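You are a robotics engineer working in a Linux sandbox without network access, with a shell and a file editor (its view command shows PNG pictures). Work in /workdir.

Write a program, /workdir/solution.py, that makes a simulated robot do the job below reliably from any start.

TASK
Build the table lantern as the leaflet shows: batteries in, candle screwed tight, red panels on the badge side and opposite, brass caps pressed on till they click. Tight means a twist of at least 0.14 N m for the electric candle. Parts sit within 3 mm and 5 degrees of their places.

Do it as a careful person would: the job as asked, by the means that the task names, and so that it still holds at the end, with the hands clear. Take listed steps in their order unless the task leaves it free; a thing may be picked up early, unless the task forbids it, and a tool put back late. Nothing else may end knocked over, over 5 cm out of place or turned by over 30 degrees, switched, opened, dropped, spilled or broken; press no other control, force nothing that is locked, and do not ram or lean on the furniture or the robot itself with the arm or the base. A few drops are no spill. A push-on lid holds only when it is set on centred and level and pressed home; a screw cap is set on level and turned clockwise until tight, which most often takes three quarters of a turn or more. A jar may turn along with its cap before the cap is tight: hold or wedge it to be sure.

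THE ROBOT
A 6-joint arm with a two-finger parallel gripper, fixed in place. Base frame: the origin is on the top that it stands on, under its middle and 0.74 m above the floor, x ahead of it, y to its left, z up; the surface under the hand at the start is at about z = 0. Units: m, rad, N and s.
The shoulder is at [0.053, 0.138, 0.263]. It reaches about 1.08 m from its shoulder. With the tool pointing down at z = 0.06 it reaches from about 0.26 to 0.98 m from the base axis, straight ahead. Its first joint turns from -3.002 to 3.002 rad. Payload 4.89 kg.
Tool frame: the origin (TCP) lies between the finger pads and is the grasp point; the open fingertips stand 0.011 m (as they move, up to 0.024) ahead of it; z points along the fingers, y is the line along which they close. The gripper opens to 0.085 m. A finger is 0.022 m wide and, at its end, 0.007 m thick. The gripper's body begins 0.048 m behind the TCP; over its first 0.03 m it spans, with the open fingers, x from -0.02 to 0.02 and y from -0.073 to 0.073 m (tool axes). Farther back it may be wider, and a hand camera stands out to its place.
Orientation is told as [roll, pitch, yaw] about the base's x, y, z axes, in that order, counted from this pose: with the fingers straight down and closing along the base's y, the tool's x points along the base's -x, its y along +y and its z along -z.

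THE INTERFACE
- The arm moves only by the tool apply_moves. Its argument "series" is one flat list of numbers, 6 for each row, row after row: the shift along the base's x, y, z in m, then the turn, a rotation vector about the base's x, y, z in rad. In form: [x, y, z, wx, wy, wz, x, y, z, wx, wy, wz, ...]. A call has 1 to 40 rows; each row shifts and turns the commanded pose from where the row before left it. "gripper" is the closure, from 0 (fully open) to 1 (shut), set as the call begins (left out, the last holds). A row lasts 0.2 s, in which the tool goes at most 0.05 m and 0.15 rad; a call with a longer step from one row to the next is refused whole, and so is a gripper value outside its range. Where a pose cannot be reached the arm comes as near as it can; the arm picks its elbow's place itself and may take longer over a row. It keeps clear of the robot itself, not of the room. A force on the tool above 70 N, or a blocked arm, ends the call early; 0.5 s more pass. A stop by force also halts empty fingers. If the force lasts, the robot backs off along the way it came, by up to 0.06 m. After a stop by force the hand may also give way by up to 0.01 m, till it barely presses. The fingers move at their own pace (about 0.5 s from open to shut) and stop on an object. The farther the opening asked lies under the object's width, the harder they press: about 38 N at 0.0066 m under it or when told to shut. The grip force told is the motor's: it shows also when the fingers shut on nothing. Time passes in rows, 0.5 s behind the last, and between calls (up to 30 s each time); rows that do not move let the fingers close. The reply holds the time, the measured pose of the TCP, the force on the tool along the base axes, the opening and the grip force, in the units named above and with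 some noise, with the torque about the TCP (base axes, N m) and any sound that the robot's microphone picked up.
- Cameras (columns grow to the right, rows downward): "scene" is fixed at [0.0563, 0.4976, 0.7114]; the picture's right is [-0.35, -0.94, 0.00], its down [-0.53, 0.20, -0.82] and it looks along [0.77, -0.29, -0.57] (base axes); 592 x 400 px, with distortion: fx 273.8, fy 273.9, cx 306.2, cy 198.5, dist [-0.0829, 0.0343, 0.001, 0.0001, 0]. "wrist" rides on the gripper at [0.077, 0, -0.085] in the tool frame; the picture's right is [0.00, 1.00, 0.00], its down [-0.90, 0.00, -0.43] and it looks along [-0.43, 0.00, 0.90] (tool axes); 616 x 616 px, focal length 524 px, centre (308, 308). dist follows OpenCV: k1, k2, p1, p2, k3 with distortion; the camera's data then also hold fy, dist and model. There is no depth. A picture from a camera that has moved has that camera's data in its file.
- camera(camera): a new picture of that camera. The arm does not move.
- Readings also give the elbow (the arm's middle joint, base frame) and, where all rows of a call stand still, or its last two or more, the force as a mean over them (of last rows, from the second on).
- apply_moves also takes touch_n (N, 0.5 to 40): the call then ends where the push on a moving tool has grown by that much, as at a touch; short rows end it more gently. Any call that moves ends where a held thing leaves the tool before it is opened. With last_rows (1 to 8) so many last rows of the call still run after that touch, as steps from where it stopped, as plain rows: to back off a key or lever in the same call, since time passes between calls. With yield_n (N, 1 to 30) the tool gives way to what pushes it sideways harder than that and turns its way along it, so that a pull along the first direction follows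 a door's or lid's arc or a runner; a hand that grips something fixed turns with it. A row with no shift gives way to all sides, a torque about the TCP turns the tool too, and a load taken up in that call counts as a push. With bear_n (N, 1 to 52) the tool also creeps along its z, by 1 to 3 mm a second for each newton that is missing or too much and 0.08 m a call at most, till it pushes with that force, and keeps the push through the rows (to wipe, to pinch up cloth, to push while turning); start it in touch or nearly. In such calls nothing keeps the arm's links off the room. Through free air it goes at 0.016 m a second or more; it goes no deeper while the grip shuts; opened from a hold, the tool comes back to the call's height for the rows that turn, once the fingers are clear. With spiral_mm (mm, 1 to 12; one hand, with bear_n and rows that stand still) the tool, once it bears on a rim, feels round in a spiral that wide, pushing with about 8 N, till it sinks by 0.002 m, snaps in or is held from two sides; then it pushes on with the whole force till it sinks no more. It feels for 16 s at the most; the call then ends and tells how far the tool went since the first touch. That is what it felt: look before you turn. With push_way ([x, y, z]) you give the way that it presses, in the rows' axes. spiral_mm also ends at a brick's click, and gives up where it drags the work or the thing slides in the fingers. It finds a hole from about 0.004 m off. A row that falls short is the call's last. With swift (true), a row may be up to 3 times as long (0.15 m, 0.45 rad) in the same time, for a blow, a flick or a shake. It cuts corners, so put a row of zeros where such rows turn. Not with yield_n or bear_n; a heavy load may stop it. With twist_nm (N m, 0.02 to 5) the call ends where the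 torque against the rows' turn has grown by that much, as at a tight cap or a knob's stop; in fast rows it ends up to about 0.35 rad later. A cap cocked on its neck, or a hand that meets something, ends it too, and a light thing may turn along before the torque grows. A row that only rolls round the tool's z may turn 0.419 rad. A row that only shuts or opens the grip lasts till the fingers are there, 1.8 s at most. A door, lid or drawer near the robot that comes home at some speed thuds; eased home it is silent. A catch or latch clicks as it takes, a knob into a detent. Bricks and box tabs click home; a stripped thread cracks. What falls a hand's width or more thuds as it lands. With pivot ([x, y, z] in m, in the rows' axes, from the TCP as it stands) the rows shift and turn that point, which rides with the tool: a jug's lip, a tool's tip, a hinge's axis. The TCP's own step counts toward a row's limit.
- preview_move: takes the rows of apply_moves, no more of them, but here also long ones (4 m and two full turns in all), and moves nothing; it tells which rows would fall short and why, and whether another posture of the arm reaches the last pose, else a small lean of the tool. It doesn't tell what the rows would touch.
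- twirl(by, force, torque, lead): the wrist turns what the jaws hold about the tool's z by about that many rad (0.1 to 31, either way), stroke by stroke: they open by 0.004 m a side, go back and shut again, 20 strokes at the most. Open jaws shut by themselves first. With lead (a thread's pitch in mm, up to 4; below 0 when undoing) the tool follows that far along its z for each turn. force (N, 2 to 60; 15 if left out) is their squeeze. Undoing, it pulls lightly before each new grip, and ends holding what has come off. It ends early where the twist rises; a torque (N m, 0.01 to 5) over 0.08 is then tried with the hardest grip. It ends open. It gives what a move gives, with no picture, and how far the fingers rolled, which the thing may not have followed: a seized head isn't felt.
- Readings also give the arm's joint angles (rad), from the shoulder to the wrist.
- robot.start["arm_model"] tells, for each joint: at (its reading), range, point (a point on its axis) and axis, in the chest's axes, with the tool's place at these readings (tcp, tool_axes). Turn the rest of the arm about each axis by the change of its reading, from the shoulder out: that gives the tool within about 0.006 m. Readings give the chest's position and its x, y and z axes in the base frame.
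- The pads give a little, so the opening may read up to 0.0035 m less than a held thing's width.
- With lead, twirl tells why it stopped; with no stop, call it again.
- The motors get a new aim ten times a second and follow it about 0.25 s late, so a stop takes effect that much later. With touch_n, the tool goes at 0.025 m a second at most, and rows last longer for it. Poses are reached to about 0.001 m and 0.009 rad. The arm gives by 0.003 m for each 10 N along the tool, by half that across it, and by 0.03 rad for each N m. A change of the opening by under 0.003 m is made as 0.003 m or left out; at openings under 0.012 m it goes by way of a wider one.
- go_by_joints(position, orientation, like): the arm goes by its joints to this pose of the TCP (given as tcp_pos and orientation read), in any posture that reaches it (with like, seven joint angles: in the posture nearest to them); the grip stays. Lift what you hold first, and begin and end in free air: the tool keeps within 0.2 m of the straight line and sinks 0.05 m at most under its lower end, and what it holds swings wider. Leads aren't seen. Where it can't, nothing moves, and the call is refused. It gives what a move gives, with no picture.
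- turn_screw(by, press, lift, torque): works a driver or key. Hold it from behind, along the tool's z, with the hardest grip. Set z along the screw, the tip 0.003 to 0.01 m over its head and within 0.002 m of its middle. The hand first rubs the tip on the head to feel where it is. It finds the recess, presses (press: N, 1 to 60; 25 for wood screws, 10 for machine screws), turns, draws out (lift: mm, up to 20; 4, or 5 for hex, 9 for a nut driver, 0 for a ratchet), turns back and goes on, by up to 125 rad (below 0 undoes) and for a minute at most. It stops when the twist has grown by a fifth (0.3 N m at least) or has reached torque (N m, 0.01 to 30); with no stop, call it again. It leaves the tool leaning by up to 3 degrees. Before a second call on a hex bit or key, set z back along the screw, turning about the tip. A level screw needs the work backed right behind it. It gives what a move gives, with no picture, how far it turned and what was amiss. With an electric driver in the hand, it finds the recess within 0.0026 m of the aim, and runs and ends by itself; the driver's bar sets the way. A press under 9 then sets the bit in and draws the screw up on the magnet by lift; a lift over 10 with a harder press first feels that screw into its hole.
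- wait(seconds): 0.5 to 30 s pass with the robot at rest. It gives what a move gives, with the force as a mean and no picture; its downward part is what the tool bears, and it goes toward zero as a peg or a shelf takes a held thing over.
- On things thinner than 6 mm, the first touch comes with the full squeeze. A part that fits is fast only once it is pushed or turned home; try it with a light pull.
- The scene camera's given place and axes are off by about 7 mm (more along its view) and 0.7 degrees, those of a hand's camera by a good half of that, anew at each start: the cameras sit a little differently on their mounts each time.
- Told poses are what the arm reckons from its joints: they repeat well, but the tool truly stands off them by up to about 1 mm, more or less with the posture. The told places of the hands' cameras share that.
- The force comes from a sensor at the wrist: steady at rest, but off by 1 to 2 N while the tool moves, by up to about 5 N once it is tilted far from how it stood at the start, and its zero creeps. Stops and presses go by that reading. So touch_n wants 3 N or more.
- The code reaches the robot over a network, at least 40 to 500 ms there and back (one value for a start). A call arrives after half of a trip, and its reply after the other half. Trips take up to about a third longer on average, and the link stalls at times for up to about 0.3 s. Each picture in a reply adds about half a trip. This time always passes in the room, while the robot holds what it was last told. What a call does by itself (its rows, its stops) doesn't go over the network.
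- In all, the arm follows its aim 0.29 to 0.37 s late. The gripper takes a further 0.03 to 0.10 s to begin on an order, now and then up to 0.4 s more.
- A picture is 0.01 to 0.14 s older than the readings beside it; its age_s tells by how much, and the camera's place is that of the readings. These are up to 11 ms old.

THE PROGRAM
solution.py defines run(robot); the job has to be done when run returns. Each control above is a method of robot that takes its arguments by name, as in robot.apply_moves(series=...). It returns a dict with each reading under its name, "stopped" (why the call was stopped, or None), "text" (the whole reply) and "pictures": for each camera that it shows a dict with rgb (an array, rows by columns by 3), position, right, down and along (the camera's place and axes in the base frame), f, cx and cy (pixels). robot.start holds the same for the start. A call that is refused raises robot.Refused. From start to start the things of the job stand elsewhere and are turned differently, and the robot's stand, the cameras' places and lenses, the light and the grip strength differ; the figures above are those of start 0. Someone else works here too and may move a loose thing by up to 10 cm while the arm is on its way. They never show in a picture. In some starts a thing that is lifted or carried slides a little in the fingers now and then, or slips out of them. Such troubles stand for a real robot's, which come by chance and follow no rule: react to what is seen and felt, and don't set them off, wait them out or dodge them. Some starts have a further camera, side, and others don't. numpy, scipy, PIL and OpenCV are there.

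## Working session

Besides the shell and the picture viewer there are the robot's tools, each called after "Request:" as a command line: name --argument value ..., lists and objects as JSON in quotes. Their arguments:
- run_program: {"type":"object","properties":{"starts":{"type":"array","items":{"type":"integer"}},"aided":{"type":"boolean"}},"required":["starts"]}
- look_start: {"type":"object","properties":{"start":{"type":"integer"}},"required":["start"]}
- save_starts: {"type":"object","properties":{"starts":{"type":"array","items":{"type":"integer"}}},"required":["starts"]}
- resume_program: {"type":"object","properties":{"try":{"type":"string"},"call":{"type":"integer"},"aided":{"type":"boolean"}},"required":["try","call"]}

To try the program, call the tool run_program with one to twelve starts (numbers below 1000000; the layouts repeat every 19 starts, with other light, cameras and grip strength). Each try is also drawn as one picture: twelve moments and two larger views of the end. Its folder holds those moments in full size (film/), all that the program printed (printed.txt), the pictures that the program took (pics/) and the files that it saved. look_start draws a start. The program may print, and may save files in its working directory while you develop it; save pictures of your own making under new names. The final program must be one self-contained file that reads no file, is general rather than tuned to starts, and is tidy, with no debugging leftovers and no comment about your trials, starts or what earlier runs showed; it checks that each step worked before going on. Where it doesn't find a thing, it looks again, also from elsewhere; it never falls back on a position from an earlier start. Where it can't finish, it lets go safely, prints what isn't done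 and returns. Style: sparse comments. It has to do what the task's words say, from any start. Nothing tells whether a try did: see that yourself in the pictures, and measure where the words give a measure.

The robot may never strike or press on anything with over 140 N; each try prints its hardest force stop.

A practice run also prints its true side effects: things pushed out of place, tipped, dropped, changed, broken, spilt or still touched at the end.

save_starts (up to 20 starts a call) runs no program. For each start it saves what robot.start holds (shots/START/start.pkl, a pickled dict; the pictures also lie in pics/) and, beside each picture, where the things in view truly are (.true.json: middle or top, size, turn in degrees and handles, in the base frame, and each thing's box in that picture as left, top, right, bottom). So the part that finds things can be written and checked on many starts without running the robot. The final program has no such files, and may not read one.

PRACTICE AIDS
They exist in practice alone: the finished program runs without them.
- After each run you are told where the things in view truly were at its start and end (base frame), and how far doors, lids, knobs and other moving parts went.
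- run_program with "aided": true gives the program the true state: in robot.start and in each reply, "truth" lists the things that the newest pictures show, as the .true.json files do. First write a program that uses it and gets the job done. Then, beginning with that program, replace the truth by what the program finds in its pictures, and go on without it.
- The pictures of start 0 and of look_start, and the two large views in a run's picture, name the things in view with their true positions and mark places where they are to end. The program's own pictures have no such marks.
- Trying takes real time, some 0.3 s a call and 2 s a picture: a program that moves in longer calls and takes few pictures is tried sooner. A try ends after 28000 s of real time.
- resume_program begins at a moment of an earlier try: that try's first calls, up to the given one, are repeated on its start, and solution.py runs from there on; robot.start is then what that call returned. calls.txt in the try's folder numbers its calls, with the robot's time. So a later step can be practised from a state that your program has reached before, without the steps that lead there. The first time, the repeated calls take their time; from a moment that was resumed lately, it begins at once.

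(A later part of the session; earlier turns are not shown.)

```bash
cd /workdir && cat src/k_job.py src/j_handler.py
```

```text
# ---------------------------------------------------------------- the job

class Builder(Handler):
    def __init__(self, robot):
        super().__init__(robot)
        self.chores = [self.take_stock, self.place_base, self.place_base, self.clear_caps]
        self.leaflet_due, self.unsettled = {}, False

    def seats_for(self, part):
        """The empty seats that suit a part, the farthest first."""
        return sorted((seat for seat in self.free_seats(part.kind) if seat.red == part.red),
                      key=lambda seat: -np.hypot(*(self.base.pose @ seat.pose)[:2, 3]))

    def goals(self, part):
        return [self.base.pose @ seat.pose for seat in self.seats_for(part)], CLEAR[part.kind] + HEADROOM

    def take_stock(self):
        views = self.look_round()
        for leaflet in self.scene.all("leaflet"):
            if shoulder_gap(leaflet) < 0.011:
                self.nudge(leaflet)
                views = self.look_round()
        self.find_parts(views)

    def nudge(self, leaflet):
        """Draws the leaflet just out of the circle that the arm's shoulder sweeps."""
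        steps = itertools.product(np.arange(-10, 11) * 0.01, np.arange(-3, 4) * 0.006, np.arange(-3, 4) * 0.04)
        planner = self.planner(leaflet)
        for T in planner.slides(steps, lambda P: shoulder_gap(Thing("leaflet", P)) > 0.02):
            if planner.slide(T):
                if not near(T, leaflet.pose, 0.015, 0.1):
                    self.leaflet_due.setdefault(None, leaflet.pose)
                return self.slide(leaflet, T)

    def place_base(self):
        """Slides the base to where it has room. It may not follow fully, so this chore comes twice."""
        T = roomy_place(self.base, self.scene.but(self.base), self.scene.table)
        if max(apart(T, self.base.pose)) > 0.005:
            self.slide(self.base, T)
            self.base_moved = True

    def clear_caps(self):
        """Moves away caps that the finished lantern would shut in."""
        walls = lantern(self.base.pose, "post", "panel", "strip", "frame")
        staying = [t for t in self.scene.things if t.kind not in NEEDED] + walls
        for cap in self.scene.all("cap"):
            if not Planner(cap, staying, self.scene.table).can_take():
                move = self.planner(cap).detour(*self.goals(cap), walls)
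                if move:
                    self.take(cap, move)
                    self.set_down(move.end)

    def pick(self, parts):
        """Takes one of these parts for its seat, or else puts one in a handier place. Returns whether it did."""
        for part in parts:
            move = self.planner(part).move(part.pose, *self.goals(part))
            if move:
                self.take(part, move)
                return True
        for part in parts:
            move = self.planner(part).handier(*self.goals(part))
            if move:
                self.take(part, move)
                self.set_down(move.end)
                return True
        return False

    def fetch(self, kind):
        """Takes a part of this kind, or else brings one nearer to being taken. Fallen parts come first."""
        parts = sorted((t for t in self.scene.all(kind) if not t.seat), key=lambda t: -np.hypot(*t.pose[:2, 3]))
        fallen = [part for part in parts if part.astray]
        if self.pick(fallen) or self.pick([part for part in parts if not part.astray]):
            return
        if self.make_way(parts, lambda planner: planner.first_move(*self.goals(planner.part))):
            return
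        for part in fallen:
            stroke = self.planner(part).stroke()
            if stroke:
                self.shove(part, stroke)
                return
        if not self.make_way(fallen, Planner.stroke):
            for part in parts:
                part.astray = kind not in ROUND
            raise Trouble(f"no {kind} can be reached")

    def make_way(self, parts, solve):
        """Draws the leaflet aside if that opens a way to one of the parts. Returns whether it did."""
        for part, leaflet in itertools.product(parts, self.scene.all("leaflet")):
            T = self.planner(part).leaflet_aside(leaflet, solve)
            if T is not None:
                self.leaflet_due.setdefault(None if part.kind in ("frame", "cap") else "frame", leaflet.pose)
                self.slide(leaflet, T)
                return True
        return False

    def return_leaflet(self, stage):
        """Puts the leaflet where it is due once this kind of part is next, or at the end for None."""
        self.slide(self.scene.all("leaflet")[0], self.leaflet_due[stage])
        del self.leaflet_due[stage]

    def secure(self, part):
        """Screws or presses a seated part home."""
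        if part.kind == "candle":
            self.screw(part)
        else:
            self.press(part)
        part.secured = True

    def short_of(self, kind):
        """Whether a missing part has to be sought now. Small ones can wait until their fellows are seated."""
        known = self.scene.all(kind)
        return len(known) < NEEDED[kind] and (kind not in ROUND or all(t.seat for t in known))

    def step(self):
        """Does the next thing that the job needs. Returns False once nothing is left."""
        loose = [t for t in self.seated if not t.secured]
        kind = next((seat.kind for seat in self.free_seats()), None)
        if self.base_moved and self.take_stock not in self.chores:
            self.find_lantern()
        elif self.held and self.held.kind == kind:
            self.insert(self.seats_for(self.held))
        elif self.held:
            self.set_down()
        elif self.last_seen:
            self.restock(next(iter(self.last_seen)))
        elif self.chores:
            self.chores[0]()
            self.chores.pop(0)
        elif loose:
            self.secure(loose[0])
        elif kind in self.leaflet_due:
            self.return_leaflet(kind)
        elif kind is None:
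            return False
        elif self.short_of(kind):
            self.restock(kind)
        else:
            self.fetch(kind)
        return True

    def attempt(self, action, *arguments):
        """The action's result, or True after printing why it failed."""
        try:
            return action(*arguments)
        except (Trouble, self.arm.robot.Refused) as trouble:
            print("setback:", trouble)
            log('SETBACK', trouble)  # DEV
            self.unsettled = True
            return True

    def recover(self):
        """Takes stock after a setback. Where the arm has touched something, the leaflet's place is in doubt."""
        self.attempt(self.check_grip)
        self.attempt(self.get_clear)
        if self.arm.leant:
            self.attempt(self.withdraw)
            self.last_seen["leaflet"] = None
        self.unsettled = self.arm.leant = False

    def build(self):
        done = fruitless = 0
        while fruitless < PATIENCE and self.attempt(self.step):
            fruitless += 3 if self.unsettled else 1
            if self.unsettled or self.arm.leant:
                self.recover()
            if sum(t.secured for t in self.seated) > done:
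                done, fruitless, self.tried = done + 1, 0, []
            save(self)  # DEV

    def finish(self):
        if self.held:
            self.attempt(self.set_down)
        for stage in ("frame", None):
            if stage in self.leaflet_due and not self.held:
                self.attempt(self.return_leaflet, stage)
        self.attempt(self.withdraw)
        home = [t.seat for t in self.seated if t.secured]
        missing = collections.Counter(seat.kind for seat in SEATS if seat not in home)
        undone = [f"{count} x {kind} not fitted" for kind, count in missing.items()]
        undone += ["leaflet not put back"] * bool(self.leaflet_due)
        print("not done: " + ", ".join(undone) if undone else "the lantern is built")


def run(robot):
    builder = Builder(robot)
    builder.build()
    builder.finish()


# ---------------------------------------------------------------- handling things

class Handler(Finder):
    def __init__(self, robot):
        super().__init__(robot)
        self.held_width, self.tried = 0.0, []

    def planner(self, part):
        return Planner(part, self.scene.but(part), self.scene.table, self.tried)

    def close_on(self, tool, grip):
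        """Goes in from the standoff and shuts the fingers. Backs out again unless they meet the grip's width."""
        arm, opening = self.arm, self.arm.width
        arm.through((backed(tool, STANDOFF - 0.01), 0.005), (backed(tool, 0.004), 0.005), (tool, 0.002), touch_n=6)
        if apart(arm.tool, tool)[0] < 0.003:
            arm.grip(0)
            log('  gripped', arm.width, diff(inverse(tool) @ arm.tool), arm.force, arm.reading['grasp_force'])  # DEV
            if max(grip.least - 0.005, 0.5 * grip.least) < arm.width < min(grip.width + 0.005, 1.5 * grip.width):
                return True
            arm.grip(opening)
        arm.line(backed(tool, STANDOFF), 0.01)
        return False

    def take(self, part, move):
        arm, grip = self.arm, move.grip
        log('TAKE', part.kind, desc(part.pose), move.cost, joints_for(move.start @ grip.tool))  # DEV
        part.pose = move.start
        self.tried.append(part.pose @ grip.tool)
        self.open_to(move.opening)
        self.go(backed(part.pose @ grip.tool, STANDOFF))
        self.confirm(part, self.snap())
        if self.space(part).gap(part.pose @ grip.tool) < -0.001:
            raise Trouble(f"no room for the fingers at the {part.kind}")
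        by_thin_edges = part.kind == "strip" and grip.least > 0.03
        if not self.close_on(shifted(part.pose @ grip.tool, -0.002 * by_thin_edges * EZ), grip):
            self.forget(part)
            raise Trouble(f"the fingers missed the {part.kind}")
        error = inverse(arm.tool) @ part.pose @ grip.tool
        self.held, self.held_width, self.felt_empty = part, min(arm.width, grip.least), []
        self.hold = pose(error[:3, 3] * (1, 0, 1), rot(rotvec(error[:3, :3]) * EY)) @ inverse(grip.settled)
        if part.kind in PLATES and not part.astray and part.pose[2, 2] < np.cos(0.06):
            self.unwedge(part)
        arm.shift(0.03 * part.way_up, 0.005)
        self.check_grip()

    def unwedge(self, plate):
        """Rights a held plate that leans so far in its slot that it would jam."""
        pivot = plate.pose @ pose(0.007 * EZ)
        righting = level(*pivot[:3, 3], heading(pivot[:3, 0])) @ inverse(pivot)
        self.arm.line(righting @ self.arm.aim, 0.003)
        plate.pose = righting @ plate.pose

    @property
    def grip_lost(self):
        return self.arm.width < 0.5 * self.held_width

    def check_grip(self):
        if self.held and self.grip_lost:
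            part, self.held = self.held, None
            part.pose = self.arm.tool @ self.hold
            self.forget(part)
            raise Trouble(f"the {part.kind} slipped out of the fingers")

    def see_hold(self, view):
        """Corrects how the part sits in the fingers, also where a flat-sided one has slid between them."""
        part, tool, others = self.held, view.tool, self.scene.but(self.held)
        pads = backed(tool, 0.01 - fingertip(self.held_width))
        found = fit(part.shape, part.pose, [view], (0.001, 0.0005, 0.0003, 0.004, 0.02, 0.004), others, pads, 0.002)
        log('  hold', diff(inverse(pads) @ found.pose @ inverse(part.pose) @ pads), found.score, found.count)  # DEV
        if part.kind not in ROUND:
            steps = 15 if found.score > 0.15 else 55
            swung = [shifted(pads @ turned(EY, 0.02 * k) @ inverse(pads) @ part.pose, -0.008 * EZ) for k in range(-steps, steps + 1)]
            slid = max((fit(part.shape, T, [view], (0.001, 0.0005, 0.001, 0.004, 0.02, 0.004), others, pads, 0.002)
                        for T in likeliest(part.shape, swung, [view], others, 0.012, 0.001, [EZ])[:4]),
                       key=lambda f: f.support)
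            if slid.support > found.support + 0.75:
                log('  SLID', diff(inverse(pads) @ slid.pose @ inverse(part.pose) @ pads), slid.score, slid.count)  # DEV
                found = slid
        if found.score > 0.4:
            part.pose, self.hold = found.pose, inverse(tool) @ found.pose

    def release(self):
        arm = self.arm
        self.held, self.base_checked = None, False
        arm.grip(self.held_width + 0.008)
        arm.fly(straight(arm.aim, backed(arm.tool, RETREAT), 0.02))

    def over(self, goal, height):
        """The tool's pose with the held part this far over the goal."""
        return shifted(goal, height * EZ) @ inverse(self.hold)

    def height_over(self, goal):
        return (self.arm.tool @ self.hold - goal)[2, 3]

    def lower(self, goal, *stages):
        """Lowers the held part through these heights, each with its stride, until it meets something."""
        gentle = 6 if self.held.kind in PLATES else 10
        self.arm.through(*[(self.over(goal, height), stride) for height, stride in stages], touch_n=gentle)
        log('  lower', diff(inverse(goal) @ self.arm.tool @ self.hold), self.arm.force)  # DEV

    def enter(self, goal, inside, feel_round):
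        """Lowers the held part past the rim of its seat. Returns whether it got below that height."""
        self.lower(goal, (self.height_over(goal) - 0.002, 0.002), (inside - 0.007, 0.002))
        if feel_round and self.height_over(goal) > inside:
            self.check_grip()
            self.arm.follow([self.arm.aim] * 2, bear_n=8, spiral_mm=3, push_way=[0.0, 0.0, -1.0])
            log('  spiral', diff(inverse(goal) @ self.arm.tool @ self.hold), self.arm.force)  # DEV
        return self.height_over(goal) < inside

    def bring_home(self, goal):
        """Takes a part that has entered its seat to the bottom. Returns whether it is deep enough to be let go."""
        kind = self.held.kind
        if kind != "battery" and self.height_over(goal) > 0.003 and not self.grip_lost:
            self.lower(goal, (0.002, 0.005), (-0.008, 0.002))
        if kind in ROUND and self.height_over(goal) > 0.003 and not self.grip_lost:
            self.push(self.over(goal, 0), 30 if kind == "battery" else 12, lambda: self.height_over(goal) < 0.001)
        return kind in ROUND or self.grip_lost or self.height_over(goal) < (0.02 if kind in PLATES else 0.007)

    def push(self, target, limit, arrived):
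        """Bears down by steps, steering against the arm's sideways give, until arrived() or the force limit."""
        arm, idle = self.arm, self.arm.force[2]
        for _ in range(80):
            if arrived() or arm.force[2] - idle > limit:
                break
            if arm.shift(np.r_[0.6 * (target - arm.tool)[:2, 3], -0.0025]):
                break
            log('    push', (arm.tool - target)[:3, 3] * 1e3, arm.force)  # DEV
        done = arrived()
        arm.line(arm.tool, 0.005)
        return done

    def aim_at(self, place, height):
        """Hovers over a place on the lantern until a picture agrees, and returns that place as seen."""
        for _ in range(3):
            self.arm.line(self.over(self.base.pose @ place, height), 0.005, touch_n=6)
            self.check_grip()
            view = self.snap()
            self.see_hold(view.without_load())
            if apart(self.held.pose, self.base.pose @ place)[1] > 0.3:
                raise Trouble(f"the {self.held.kind} has turned in the fingers")
            seen = self.see_lantern(view)
            self.move_lantern(seen)
            if near(self.held.pose, shifted(seen @ place, height * EZ), 0.004, 0.04):
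                break
        return seen @ place

    def insert(self, seats):
        """Puts the held part into one of these seats, or down again if this grip won't do."""
        part = self.held
        entry, clear = ENTRY[part.kind], CLEAR[part.kind]
        _, k, goal = self.planner(part).putting([self.base.pose @ seat.pose for seat in seats], clear + HEADROOM,
                                                inverse(self.hold), self.held_width, 0.002)
        if goal is None or abs(self.hold[1, 2]) > 0.1:
            self.set_down()
            raise Trouble(f"the {part.kind} has to be taken anew")
        place = inverse(self.base.pose) @ goal
        log('PUT', SEATS.index(seats[k]), joints_for(self.over(goal, 0)))  # DEV
        self.tried.append(self.over(goal, 0))
        self.go(self.over(goal, clear + HEADROOM))
        hover = entry if part.kind == "candle" else clear
        for attempt in range(3):
            goal = self.aim_at(place, hover + 0.006)
            self.arm.clicked = False
            if self.enter(goal, INSIDE[part.kind], attempt > 0 or part.kind == "candle") and self.bring_home(goal):
                part.seat, part.pose = seats[k], self.base.pose @ place
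                part.secured = part.kind not in ROUND and not self.grip_lost and abs(self.height_over(goal)) < 0.0015
                return self.release()
            hover = entry if self.height_over(goal) < entry + 0.003 else max(clear, self.height_over(goal))
        self.arm.line(self.over(goal, clear + HEADROOM), 0.005)
        self.set_down()
        raise Trouble(f"the {part.kind} does not go into its seat")

    def set_down(self, place=None):
        """Puts the held part at this place, or else where it can rest."""
        arm, part, planner = self.arm, self.held, self.planner(self.held)
        for places in (planner.resting_places() if place is None else [place], planner.as_it_lies(planner.free_spots())):
            goal = planner.putting(places, 0.03, inverse(self.hold), self.held_width, 0.002)[2]
            if goal is not None:
                break
        else:
            raise Trouble(f"nowhere to put the {part.kind} down")
        log('DOWN', desc(goal))  # DEV
        self.tried += [goal, self.over(goal, 0)]
        self.go(self.over(goal, 0.03))
        foot = np.r_[Thing(part.kind, goal).centre[:2], self.scene.z + 0.005]
        for rack in self.scene.all("panel rack") + self.scene.all("strip rack"):
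            if rack.shape.distance(carry(inverse(rack.pose), [foot]))[0] < 0:
                self.put_in_slot(rack, goal)
                return
        self.check_grip()
        self.see_hold(self.snap().without_load())
        arm.through((self.over(goal, 0.005), 0.005), (self.over(goal, -0.008), 0.001), touch_n=4)
        log('  down', diff(inverse(goal) @ arm.tool @ self.hold), arm.force)  # DEV
        part.pose = goal
        self.release()
        if part.kind not in ROUND:
            self.withdraw()
            self.forget(part)

    def put_in_slot(self, rack, goal):
        """Stands the held plate in a slot of a rack, and sees how it leans there."""
        part, top = self.held, rack.pose @ pose(rack.shape.bounds[1][2] * EZ)
        for attempt in range(3):
            self.arm.line(self.over(goal, 0.022), 0.005, touch_n=6)
            self.check_grip()
            view = self.snap()
            self.see_hold(view.without_load())
            seen = fit(RACK_TOP, top, [view], (0.002, 0.002, 0.0002, 0, 0, 0.01), self.scene.but(rack), reach=0.003)
            log('  rack', diff(inverse(top) @ seen.pose), seen.score, seen.count)  # DEV
            aim = seen.pose @ inverse(top) @ goal if seen.support > 1.5 else goal
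            if self.enter(aim, 0.006, attempt > 0):
                break
        part.pose = goal
        self.release()
        views = [self.snap()]
        with contextlib.suppress(Blocked):
            views.append(self.look(carry(goal, part.shape.cloud), 0.25, views, [part]))
        found = fit_racked(part, views, self.scene.but(part))
        log('  racked', diff(inverse(goal) @ found.pose), found.score, found.count)  # DEV
        if found.score > least_score(part.kind):
            part.pose = found.pose
        else:
            self.forget(part)

    def shove(self, part, stroke):
        """Moves a fallen part with the fingertips."""
        arm, dragging = self.arm, len(stroke.poses) == 2
        log('SHOVE', part.kind, dragging, desc(part.pose), desc(stroke.poses[0]), desc(stroke.poses[-1]))  # DEV
        self.tried.append(stroke.tool)
        self.open_to(stroke.opening)
        self.go(stroke.approach[0])
        if not arm.line(stroke.approach[1], 0.005, touch_n=4) or dragging:
            touched = arm.line(shifted(stroke.tool, 0.008 * stroke.direction), 0.002, touch_n=4)
            log('  touched', bool(touched), (arm.tool - stroke.tool)[:3, 3] * 1e3, arm.force)  # DEV
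            if touched and dragging:
                arm.shift(-0.0025 * EZ)
                log('  bearing', arm.force)  # DEV
                arm.line(shifted(stroke.poses[1], (arm.aim - stroke.tool)[:3, 3]), 0.005, touch_n=15)
            elif touched and apart(arm.tool, stroke.tool)[0] < 0.007:
                arm.follow(stroke.poses)
        log('  shoved', (arm.tool - stroke.poses[-1])[:3, 3] * 1e3, arm.force)  # DEV
        arm.through((shifted(arm.aim, 0.008 * EZ), 0.002), (shifted(arm.aim, 0.04 * EZ), 0.01))
        self.forget(part)
        self.withdraw()

    def press(self, part):
        """Pushes a seated part home with the shut fingers."""
        arm = self.arm
        self.open_to(0)
        ridge = np.linspace(-0.015, 0.015, 31) if part.kind in ("panel", "strip", "frame") else np.zeros(1)
        top = carry(part.seat.pose, ridge[:, None] * EX + part.shape.bounds[1][2] * EZ)
        spot, space = carry(self.base.pose, top.mean(0)), self.space(part)
        rise = max(INSIDE[part.kind] + 0.008, HEADROOM) * EZ
        for lean in (0, 0.12, 0.24, 0.36):
            axes = rot(EZ * bearing(spot)) @ rot(-EY * lean)
            poses = [backed(pose(spot - 0.009 * EZ, axes @ rot(EZ * yaw) @ DOWN), fingertip(0) + 0.009)
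                     for yaw in np.arange(12) * PI / 6]
            costs = [awkwardness(space, T, shifted(T, rise)) + 0.05 * apart(T, arm.aim)[1] for T in poses]
            if min(costs) < np.inf:
                break
        else:
            raise Trouble(f"no way to press on the {part.kind}")
        touching = inverse(self.base.pose) @ poses[np.argmin(costs)]
        self.go(shifted(self.base.pose @ touching, rise))
        self.move_lantern(self.see_lantern(self.snap()))
        touching = self.base.pose @ touching

        def proud():
            ahead = carry(inverse(arm.tool) @ self.base.pose, top)
            return ahead[np.all(np.abs(ahead[:, :2]) < (0.011, 0.007), axis=1), 2].min(initial=1) - fingertip(0)

        def home():
            return arm.clicked and proud() < 0.0016 if part.kind == "cap" else proud() < 0.001

        arm.through((shifted(touching, 0.015 * EZ), 0.004), (shifted(touching, -0.008 * EZ), 0.0015), touch_n=4)
        log('PRESS', part.kind, lean, proud() * 1e3)  # DEV
        present = proud() > -0.004
        done = present and (home() or self.push(touching, 50 if part.kind in ROUND else 20, home) or proud() < 0.0012)
        log('  pressed', done, proud() * 1e3)  # DEV
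        arm.fly(straight(arm.aim, shifted(touching, rise), 0.01))
        if not present:
            self.felt_empty.append(part.seat)
            self.forget(part)
        if not done:
            raise Trouble(f"the {part.kind} is not home")

    def screw(self, candle):
        """Turns the candle clockwise, stroke by stroke, until it holds the twist."""
        arm, grip, opening = self.arm, grips(candle)[0], 0.064
        self.open_to(opening)

        def stroke():
            space, spot = self.space(candle), carry(candle.pose, grip.tool[:3, 3])
            poses = [pose(spot, rot(-EZ * a) @ DOWN) for a in np.arange(52) * PI / 13]
            runs = [list(run) for free, run in itertools.groupby(poses, lambda T: space.gap(T) > 0.004) if free]
            if not runs or max(map(len, runs)) < 3:
                raise Trouble("no room to turn the candle")
            return max(runs, key=len)

        self.go(backed(stroke()[0], STANDOFF))
        self.move_lantern(self.see_lantern(self.snap()))
        way, total, twist = stroke(), 0.0, 0.0
        idle = arm.twist
        if not self.close_on(way[0], grip):
            self.forget(candle)
            raise Trouble("the candle is not on its socket")
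        while True:
            start = arm.reading["joint angles"][-1]
            sinking = [shifted(T, -THREAD_PITCH * k / 26 * EZ) for k, T in enumerate(way)]
            if arm.follow(sinking[1:], twist_nm=0.1):
                while twist < TIGHT and joints_for(way[-1])[5] - arm.reading["joint angles"][-1] > 0.07:
                    arm.follow([arm.aim @ turned(EZ, 0.06)])
                    twist = arm.twist - idle
                    log('  twist', total + arm.reading["joint angles"][-1] - start, twist)  # DEV
            total += arm.reading["joint angles"][-1] - start
            log('SCREW', total, arm.twist - idle, arm.force)  # DEV
            arm.grip(opening)
            if twist >= TIGHT or total > 8 * PI:
                break
            way = [shifted(T, (sinking[-1] - way[-1])[:3, 3]) for T in way]
            arm.fly(way[::-1])
            idle = arm.twist
            arm.grip(0)
        arm.fly(straight(arm.aim, backed(arm.aim, STANDOFF), 0.02))
        candle.pose = self.base.pose @ pose(0.0355 * EZ)
        if twist < TIGHT:
            raise Trouble("the candle does not tighten")

    def slide(self, thing, T):
        """Draws the base or the leaflet over the table to this pose."""
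        T = level(*T[:2, 3], thing.pose[2, 3], heading(T[:3, 0]))
        arm, move = self.arm, self.planner(thing).slide(T) or self.planner(thing).slide(T, margin=-0.003)
        if move is None:
            raise Trouble(f"no way to move the {thing.kind}")
        log('SLIDE', thing.kind, desc(thing.pose), desc(T))  # DEV
        self.tried.append(thing.pose @ move.grip.tool)
        self.open_to(move.opening)
        self.go(backed(thing.pose @ move.grip.tool, STANDOFF))
        if thing is self.base:
            self.move_lantern(self.see_lantern(self.snap()))
        if not self.close_on(thing.pose @ move.grip.tool, move.grip):
            if thing is not self.base:
                self.forget(thing)
            raise Trouble(f"the fingers missed the {thing.kind}")
        hold = inverse(arm.tool) @ thing.pose
        stopped = arm.line(T @ inverse(thing.pose) @ arm.aim, 0.004, touch_n=25 if thing is self.base else 8)
        reached = arm.tool @ hold
        thing.pose = level(*reached[:2, 3], self.scene.z, heading(reached[:3, 0]))
        log('  slid', desc(thing.pose), arm.force)  # DEV
        arm.grip(move.opening)
        arm.fly(straight(arm.aim, backed(arm.tool, RETREAT), 0.02))
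        if thing is not self.base:
            self.see_leaflet(thing)
        if stopped:
            raise Trouble(f"the {thing.kind} met something")

    def get_clear(self):
        """Backs the hand out of a tight spot after a step has failed."""
        arm, space = self.arm, self.space()
        if space.gap(arm.tool) < 0.003 or np.linalg.norm(arm.force) > 10:
            ways = [shifted(arm.tool, 0.04 * EZ)] + ([] if self.held else [backed(arm.tool, 0.04)])
            arm.line(max(ways, key=space.gap), 0.005, touch_n=20)
```

```bash
cd /workdir; cat build.py; cat src/a_geom.py src/b_parts.py
```

```text
"""build.py [final | script.py [run_dir call]]"""
import glob,sys,pickle,re
s=''.join(open(f).read() for f in sorted(glob.glob('/workdir/src/[a-y]_*.py')))
a=sys.argv[1:]
if not a or a[0]=='final':
    s=''.join(l for l in s.splitlines(True) if not l.rstrip().endswith('# DEV'))
else:
    s+='\n\n'+open('/workdir/harness.py').read()
    if len(a)>1:
        d=glob.glob(f'/workdir/runs/{a[1]}*')[0]; n=int(a[2])
        f=glob.glob(f'{d}/st{n:03d}.pkl'); st=pickle.load(open(f[0],'rb')) if f else pickle.load(open(f'{d}/v{n:03d}.pkl','rb'))['state']
        s+=f'\nSTATE={st!r}\nCALLS[0]={n}\n'
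    else: s+='\nSTATE=None\n'
    s+=open(a[0]).read()
open('/workdir/solution.py','w').write(s)
"""Builds the table lantern, finding every part with the wrist camera."""
import collections
import contextlib
import copy
import functools
import itertools

import cv2
import numpy as np
from scipy import fft
from scipy.spatial.distance import cdist
from scipy.spatial.transform import Rotation

PI = np.pi
MM = 1e-3
EX, EY, EZ = np.eye(3)
DOWN = np.diag([-1.0, 1.0, -1.0])


# ---------------------------------------------------------------- poses

def rot(vector):
    return cv2.Rodrigues(np.asarray(vector, float))[0]


def rotvec(matrix):
    return Rotation.from_matrix(matrix).as_rotvec()


def pose(position=(0, 0, 0), axes=None):
    T = np.eye(4)
    T[:3, 3] = position
    if axes is not None:
        T[:3, :3] = axes
    return T


def turned(axis, angle):
    return pose(axes=rot(axis * angle))


def level(x, y, z, yaw=0.0):
    return pose((x, y, z), rot(EZ * yaw))


def shifted(T, by):
    return pose(T[:3, 3] + by, T[:3, :3])


def inverse(T):
    return pose(-T[:3, :3].T @ T[:3, 3], T[:3, :3].T)


def carry(T, points):
    return np.asarray(points) @ T[:3, :3].T + T[:3, 3]


def unit(v):
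    return v / np.maximum(np.linalg.norm(v, axis=-1, keepdims=True), 1e-12)


def heading(v):
    return np.arctan2(v[1], v[0])


def wrap(angle, period=2 * PI):
    return (angle + period / 2) % period - period / 2


def apart(A, B):
    """Distance and angle between two poses."""
    cosine = (np.sum(A[:3, :3] * B[:3, :3]) - 1) / 2
    return np.linalg.norm(A[:3, 3] - B[:3, 3]), np.arccos(np.clip(cosine, -1, 1))


def near(A, B, distance, angle):
    return bool(np.all(np.less(apart(A, B), (distance, angle))))


def between(A, B, steps):
    turn = rotvec(B[:3, :3] @ A[:3, :3].T)
    return [pose(A[:3, 3] + (B[:3, 3] - A[:3, 3]) * t, rot(turn * t) @ A[:3, :3])
            for t in np.arange(1, steps + 1) / steps]


# ---------------------------------------------------------------- shapes

class Shape:
    """Visible edges and solid bodies of a thing. Built in mm, kept in m."""

    def __init__(self, spacing=4.0, berth=0.0, least=2):
        self.spacing, self.least = spacing, least
        self.berth = berth * MM
        self.edges = np.zeros((0, 4, 3))
        self.rings = np.zeros((0, 3))
        self.boxes = []
        self.drums = []

    def _add(self, points, tangents, face, other):
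        rows = np.stack(np.broadcast_arrays(points * MM, tangents, face, other), axis=1)
        self.edges = np.concatenate([self.edges, rows])

    def _marks(self, length, least):
        n = max(least, int(length / self.spacing + 0.37))
        return (np.arange(n) + 0.75) / (n + 0.5)

    def line(self, a, b, face, other=None):
        a, b = np.array(a, float), np.array(b, float)
        t = self._marks(np.linalg.norm(b - a), self.least)[:, None]
        self._add(a + (b - a) * t, unit(b - a), face, face if other is None else other)
        return self

    def patch(self, centre, u, v):
        """A rectangle with half sides u and v, seen from the side of u x v."""
        c, u, v = (np.array(a, float) for a in (centre, u, v))
        corners = [c - u - v, c + u - v, c + u + v, c - u + v]
        for k in range(4):
            self.line(corners[k - 1], corners[k], unit(np.cross(u, v)))
        return self

    def circle(self, centre, radius, face=1, rim=False):
        n = max(14, int(2 * PI * radius / self.spacing))
        a = np.arange(n) * 2 * PI / n
        out = np.c_[np.cos(a), np.sin(a), 0 * a]
        self._add(centre + radius * out, np.cross(EZ, out), EZ * face, out if rim else EZ * face)
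        return self

    def solid(self, low, high):
        self.boxes.append((np.array(low) * MM, np.array(high) * MM))
        return self

    def block(self, low, high, foot=True):
        ends = np.array([low, high], float)
        for k, s, t in itertools.product(range(3), (0, 1), (0, 1)):
            i, j = (k + 1) % 3, (k + 2) % 3
            a, b = ends.copy()
            a[i] = b[i] = ends[s, i]
            a[j] = b[j] = ends[t, j]
            if foot or b[2] > low[2]:
                self.line(a, b, np.eye(3)[i] * (2 * s - 1), np.eye(3)[j] * (2 * t - 1))
        return self.solid(low, high)

    def lathe(self, profile):
        """The outline of a body turned about z, from (z, radius) pairs."""
        for (z0, r0), (z1, r1) in zip(profile, profile[1:]):
            t = self._marks(np.hypot(z1 - z0, r1 - r0), 1)
            rows = np.c_[(z0 + (z1 - z0) * t) * MM, (r0 + (r1 - r0) * t) * MM, 0 * t + (r1 - r0) / (z1 - z0)]
            self.rings = np.concatenate([self.rings, rows])
        return self

    def drum(self, z0, z1, radius):
        self.drums.append((z0 * MM, z1 * MM, radius * MM))
        return self

    def outline(self, eye):
        """Edge points, their tangents and whether they face the eye."""
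        points, tangents = self.edges[:, 0], self.edges[:, 1]
        sight = unit(eye - points)
        a, b = (np.sum(sight * self.edges[:, k], axis=1) for k in (2, 3))
        parts = [(points, tangents, np.maximum(a, b) > 0.06)]
        z, r, slope = self.rings.T
        cosine = (r + slope * (eye[2] - z)) / max(np.hypot(eye[0], eye[1]), 1e-6)
        for side in (-1, 1):
            angle = heading(eye) + side * np.arccos(np.clip(cosine, -1, 1))
            rim = np.c_[r * np.cos(angle), r * np.sin(angle), z]
            normal = np.c_[np.cos(angle), np.sin(angle), -slope]
            parts.append((rim, unit(np.cross(eye - rim, normal)), np.abs(cosine) < 0.98))
        return [np.concatenate(p) for p in zip(*parts)]

    def hides(self, eye, points, grow):
        """Which points lie behind the bodies, each grown by that much."""
        ray = points - eye
        ray = np.where(np.abs(ray) < 1e-9, 1e-9, ray)
        hidden = np.zeros(len(points), bool)
        for low, high in self.boxes:
            a, b = (low - grow - eye) / ray, (high + grow - eye) / ray
            enter, leave = np.minimum(a, b).max(1), np.maximum(a, b).min(1)
            hidden |= (enter < leave) & (enter < 1) & (leave > 0)
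        for z0, z1, radius in self.drums:
            a, b = (z0 - grow - eye[2]) / ray[:, 2], (z1 + grow - eye[2]) / ray[:, 2]
            square = np.sum(ray[:, :2] ** 2, axis=1)
            middle = -(ray[:, :2] @ eye[:2]) / square
            half = np.sqrt(np.maximum(middle ** 2 - (eye[:2] @ eye[:2] - (radius + grow) ** 2) / square, 0))
            enter = np.maximum(np.minimum(a, b), middle - half)
            leave = np.minimum(np.maximum(a, b), middle + half)
            hidden |= (enter < leave) & (enter < 1) & (leave > 0)
        return hidden

    def distance(self, points):
        """Signed distance of points from the bodies."""
        gaps = [np.maximum(low - points, points - high) for low, high in self.boxes]
        for z0, z1, radius in self.drums:
            gaps.append(np.c_[np.hypot(points[:, 0], points[:, 1]) - radius,
                              np.maximum(z0 - points[:, 2], points[:, 2] - z1)])
        each = [np.linalg.norm(np.maximum(g, 0), axis=1) + np.minimum(g.max(1), 0) for g in gaps]
        return np.min(each, axis=0) - self.berth

    def bounds(self):
        ends = [e for box in self.boxes for e in box]
        ends += [e for z0, z1, r in self.drums for e in ((-r, -r, z0), (r, r, z1))]
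        return np.min(ends, axis=0), np.max(ends, axis=0)

    def radius(self):
        return np.linalg.norm(self.bounds[1] - self.bounds[0]) / 2

    def cloud(self):
        """Points spread over the bodies."""
        points = []
        for low, high in self.boxes:
            points += itertools.product(*[np.linspace(a, b, 2 + int((b - a) / 0.018)) for a, b in zip(low, high)])
        for z0, z1, r in self.drums:
            points += [(r * np.cos(a), r * np.sin(a), z) for a in np.arange(8) * PI / 4 for z in np.linspace(z0, z1, 3)]
        return np.array(points)


CORNERS = ((-1, -1), (1, -1), (1, 1), (-1, 1))
RACK_SLOTS = (np.arange(4) - 1.5) * 0.055


def base_shape():
    s = Shape(3.5).patch((0, 0, 35), 75 * EX, 75 * EY).solid((-75, -75, 0), (75, 75, 35))
    s.solid((-78, -78, 0), (78, 78, 10)).circle((0, 0, 55), 19.65).drum(35, 55, 19.5)
    for a, b in CORNERS:
        s.patch((58 * a, 58 * b, 35), 6.05 * EX, 6.05 * EY)
    for a in (-1, 1):
        s.patch((8.35 * a, 0, 55), 7.27 * EX, 7.27 * EY)
    return s


def frame_shape():
    s = Shape().solid((-48, -7, 39), (48, 7, 51)).solid((-47, -6, 0), (47, 6, 12))
    s.patch((0, 0, 12), 73 * EX, 73 * EY).patch((0, 0, 0), 73 * EY, 73 * EX)
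    for a in (-1, 1):
        s.patch((0, 26.5 * a, 12), 47 * EX, 20.5 * EY).patch((0, 26.5 * a, 0), 20.5 * EY, 47 * EX)
        s.solid((42 * a - 5, -6, 12), (42 * a + 5, 6, 40))
        s.solid((60 * a - 13, -73, 0), (60 * a + 13, 73, 12)).solid((-73, 60 * a - 13, 0), (73, 60 * a + 13, 12))
    for a, b in CORNERS:
        s.circle((58 * a, 58 * b, 12), 4.5)
    return s


def post_shape():
    """The grooves open toward +x and +y."""
    s = Shape(2.5).lathe([(171, 3.9), (191.8, 3.9), (194, 1.9)]).circle((0, 0, 194), 1.9)
    s.drum(171, 191.8, 3.9).drum(171, 194, 1.9).block((-5.8, -5.8, 0), (5.8, 5.8, 21))
    g = 2.75
    section = [(-9, -9), (9, -9), (9, -g), (4, -g), (4, g), (9, g), (9, 9), (g, 9), (g, 4), (-g, 4), (-g, 9), (-9, 9)]
    for k, corner in enumerate(section):
        s.line((*section[k - 1], 171), (*corner, 171), EZ)
    s.spacing = 7
    for a, b in CORNERS:
        s.line((9 * a, 9 * b, 21), (9 * a, 9 * b, 171), a * EX, b * EY)
    for a in (-g, g):
        s.line((9, a, 21), (9, a, 171), EX).line((a, 9, 21), (a, 9, 171), EY)
    return s.solid((-9, -9, 21), (9, 9, 171))


def candle_shape():
    s = Shape(3).lathe([(0, 24), (68.5, 24)]).lathe([(70, 3), (78, 5.6), (94.5, 0.7)])
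    s.circle((0, 0, 0), 24, -1, True).circle((0, 0, 0), 20, -1).circle((0, 0, 70), 23, 1, True)
    return s.drum(0, 68.5, 24).drum(0, 70, 22.5).drum(70, 86, 3).drum(70, 95, 0.6)


def cap_shape():
    dome = [(12.2 + 8.9 * np.sin(a), 8.9 * np.cos(a)) for a in np.linspace(0, 1.55, 12)]
    s = Shape(1.5).lathe([(0, 8.9)] + dome).circle((0, 0, 0), 8.9, -1, True).circle((0, 0, 0), 4, -1)
    return s.circle((0, 0, 12), 8.9, 0, True).drum(0, 13, 8.9).drum(0, 18, 6.5).drum(0, 20.7, 2.5)


def battery_shape():
    s = Shape(1.6).lathe([(0, 6.95), (48.6, 6.85)]).circle((0, 0, 0), 6.9, -1, True).circle((0, 0, 34.8), 6.85, 0, True)
    s.circle((0, 0, 48.9), 6.55, 1, True).circle((0, 0, 50.1), 2.4, 1, True)
    return s.drum(0, 48.9, 6.85).drum(0, 50.3, 2.5)


def leaflet_shape():
    """The sheet leans back from its lower edge on the x axis toward +y."""
    low, high = np.array([0, 0, 5]), np.array([0, 149, 264])
    s = Shape(8, berth=4).patch((low + high) / 2, 210 * EX, (high - low) / 2)
    s.line(high - 210 * EX, high + 210 * EX, EZ).solid((-209, 0, 0), (209, 175, 4))
    for t in np.arange(1, 11) / 10:
        s.solid((-209, 149 * t + 1, 0), (209, 175 if t < 0.15 else 153, 4 + 259 * t))
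    return s


def slab(length, width, height, spacing=4.0, foot=True):
    return Shape(spacing, least=9 if foot else 2).block((-length / 2, -width / 2, 0), (length / 2, width / 2, height), foot)


def rack_top_shape():
    s = Shape(3).patch((0, 0, 0), 105 * EX, 64 * EY).solid((-105, -64, -14), (105, 64, 0))
    for x in RACK_SLOTS / MM:
        s.patch((x, 0, 0), 3 * EX, 54.5 * EY)
    return s


SHAPES = {
    "base": base_shape(), "frame": frame_shape(), "post": post_shape(), "candle": candle_shape(),
    "cap": cap_shape(), "battery": battery_shape(), "leaflet": leaflet_shape(),
    "panel": slab(107, 5, 112), "strip": slab(107, 5, 37, 3),
    "post rack": slab(210, 40, 26, 5, False), "panel rack": slab(210, 128, 18, 5, False),
    "strip rack": slab(210, 128, 14, 5, False), "holder": slab(80, 32, 16, 4, False),
}
RACK_TOP = rack_top_shape()
FRAME_HANDLE = Shape(2).block((-47.4, -6.4, 39.6), (47.4, 6.4, 50.4))


class Assembly(Shape):
    """Shapes at their seats, as one."""

    def __init__(self, members):
        super().__init__()
        self.members = [(shape, seat, inverse(seat)) for shape, seat in members]
        self.bounds = members[0][0].bounds

    def outline(self, eye):
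        parts = []
        for shape, seat, back in self.members:
            points, tangents, facing = shape.outline(carry(back, eye))
            parts.append((carry(seat, points), tangents @ seat[:3, :3].T, facing))
        return [np.concatenate(p) for p in zip(*parts)]

    def hides(self, eye, points, grow):
        return np.any([shape.hides(carry(back, eye), carry(back, points), grow) for shape, _, back in self.members], 0)


class Thing:
    def __init__(self, kind, place):
        self.kind, self.shape, self.pose = kind, SHAPES[kind], place
        self.seat = None
        self.red = self.secured = self.astray = False

    @property
    def way_up(self):
        return self.pose[:3, 2] if self.upright else EZ

    @property
    def centre(self):
        return carry(self.pose, np.mean(self.shape.bounds, axis=0))

    @property
    def upright(self):
        return self.pose[2, 2] > 0.9


def fingertip(width):
    """How far the fingertips stand ahead of the TCP at this opening."""
    return np.sqrt(0.057 ** 2 - (width / 2 - 0.0061) ** 2) - 0.0327


@functools.cache
def hand_shape(width):
    """What the fingers hide from the camera at an opening given in mm."""
    s, tip = Shape(), fingertip(width * MM) / MM
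    for side in (-1, 1):
        for x, inner, outer, back, front in ((11, 1, 7, 38, 0), (12, 3, 14, 45, 7), (19, 1, 32, 90, 40)):
            y = sorted((side * (width / 2 + inner), side * (width / 2 + outer)))
            s.solid((-x, y[0], tip - back), (x, y[1], tip - front))
    return s
```

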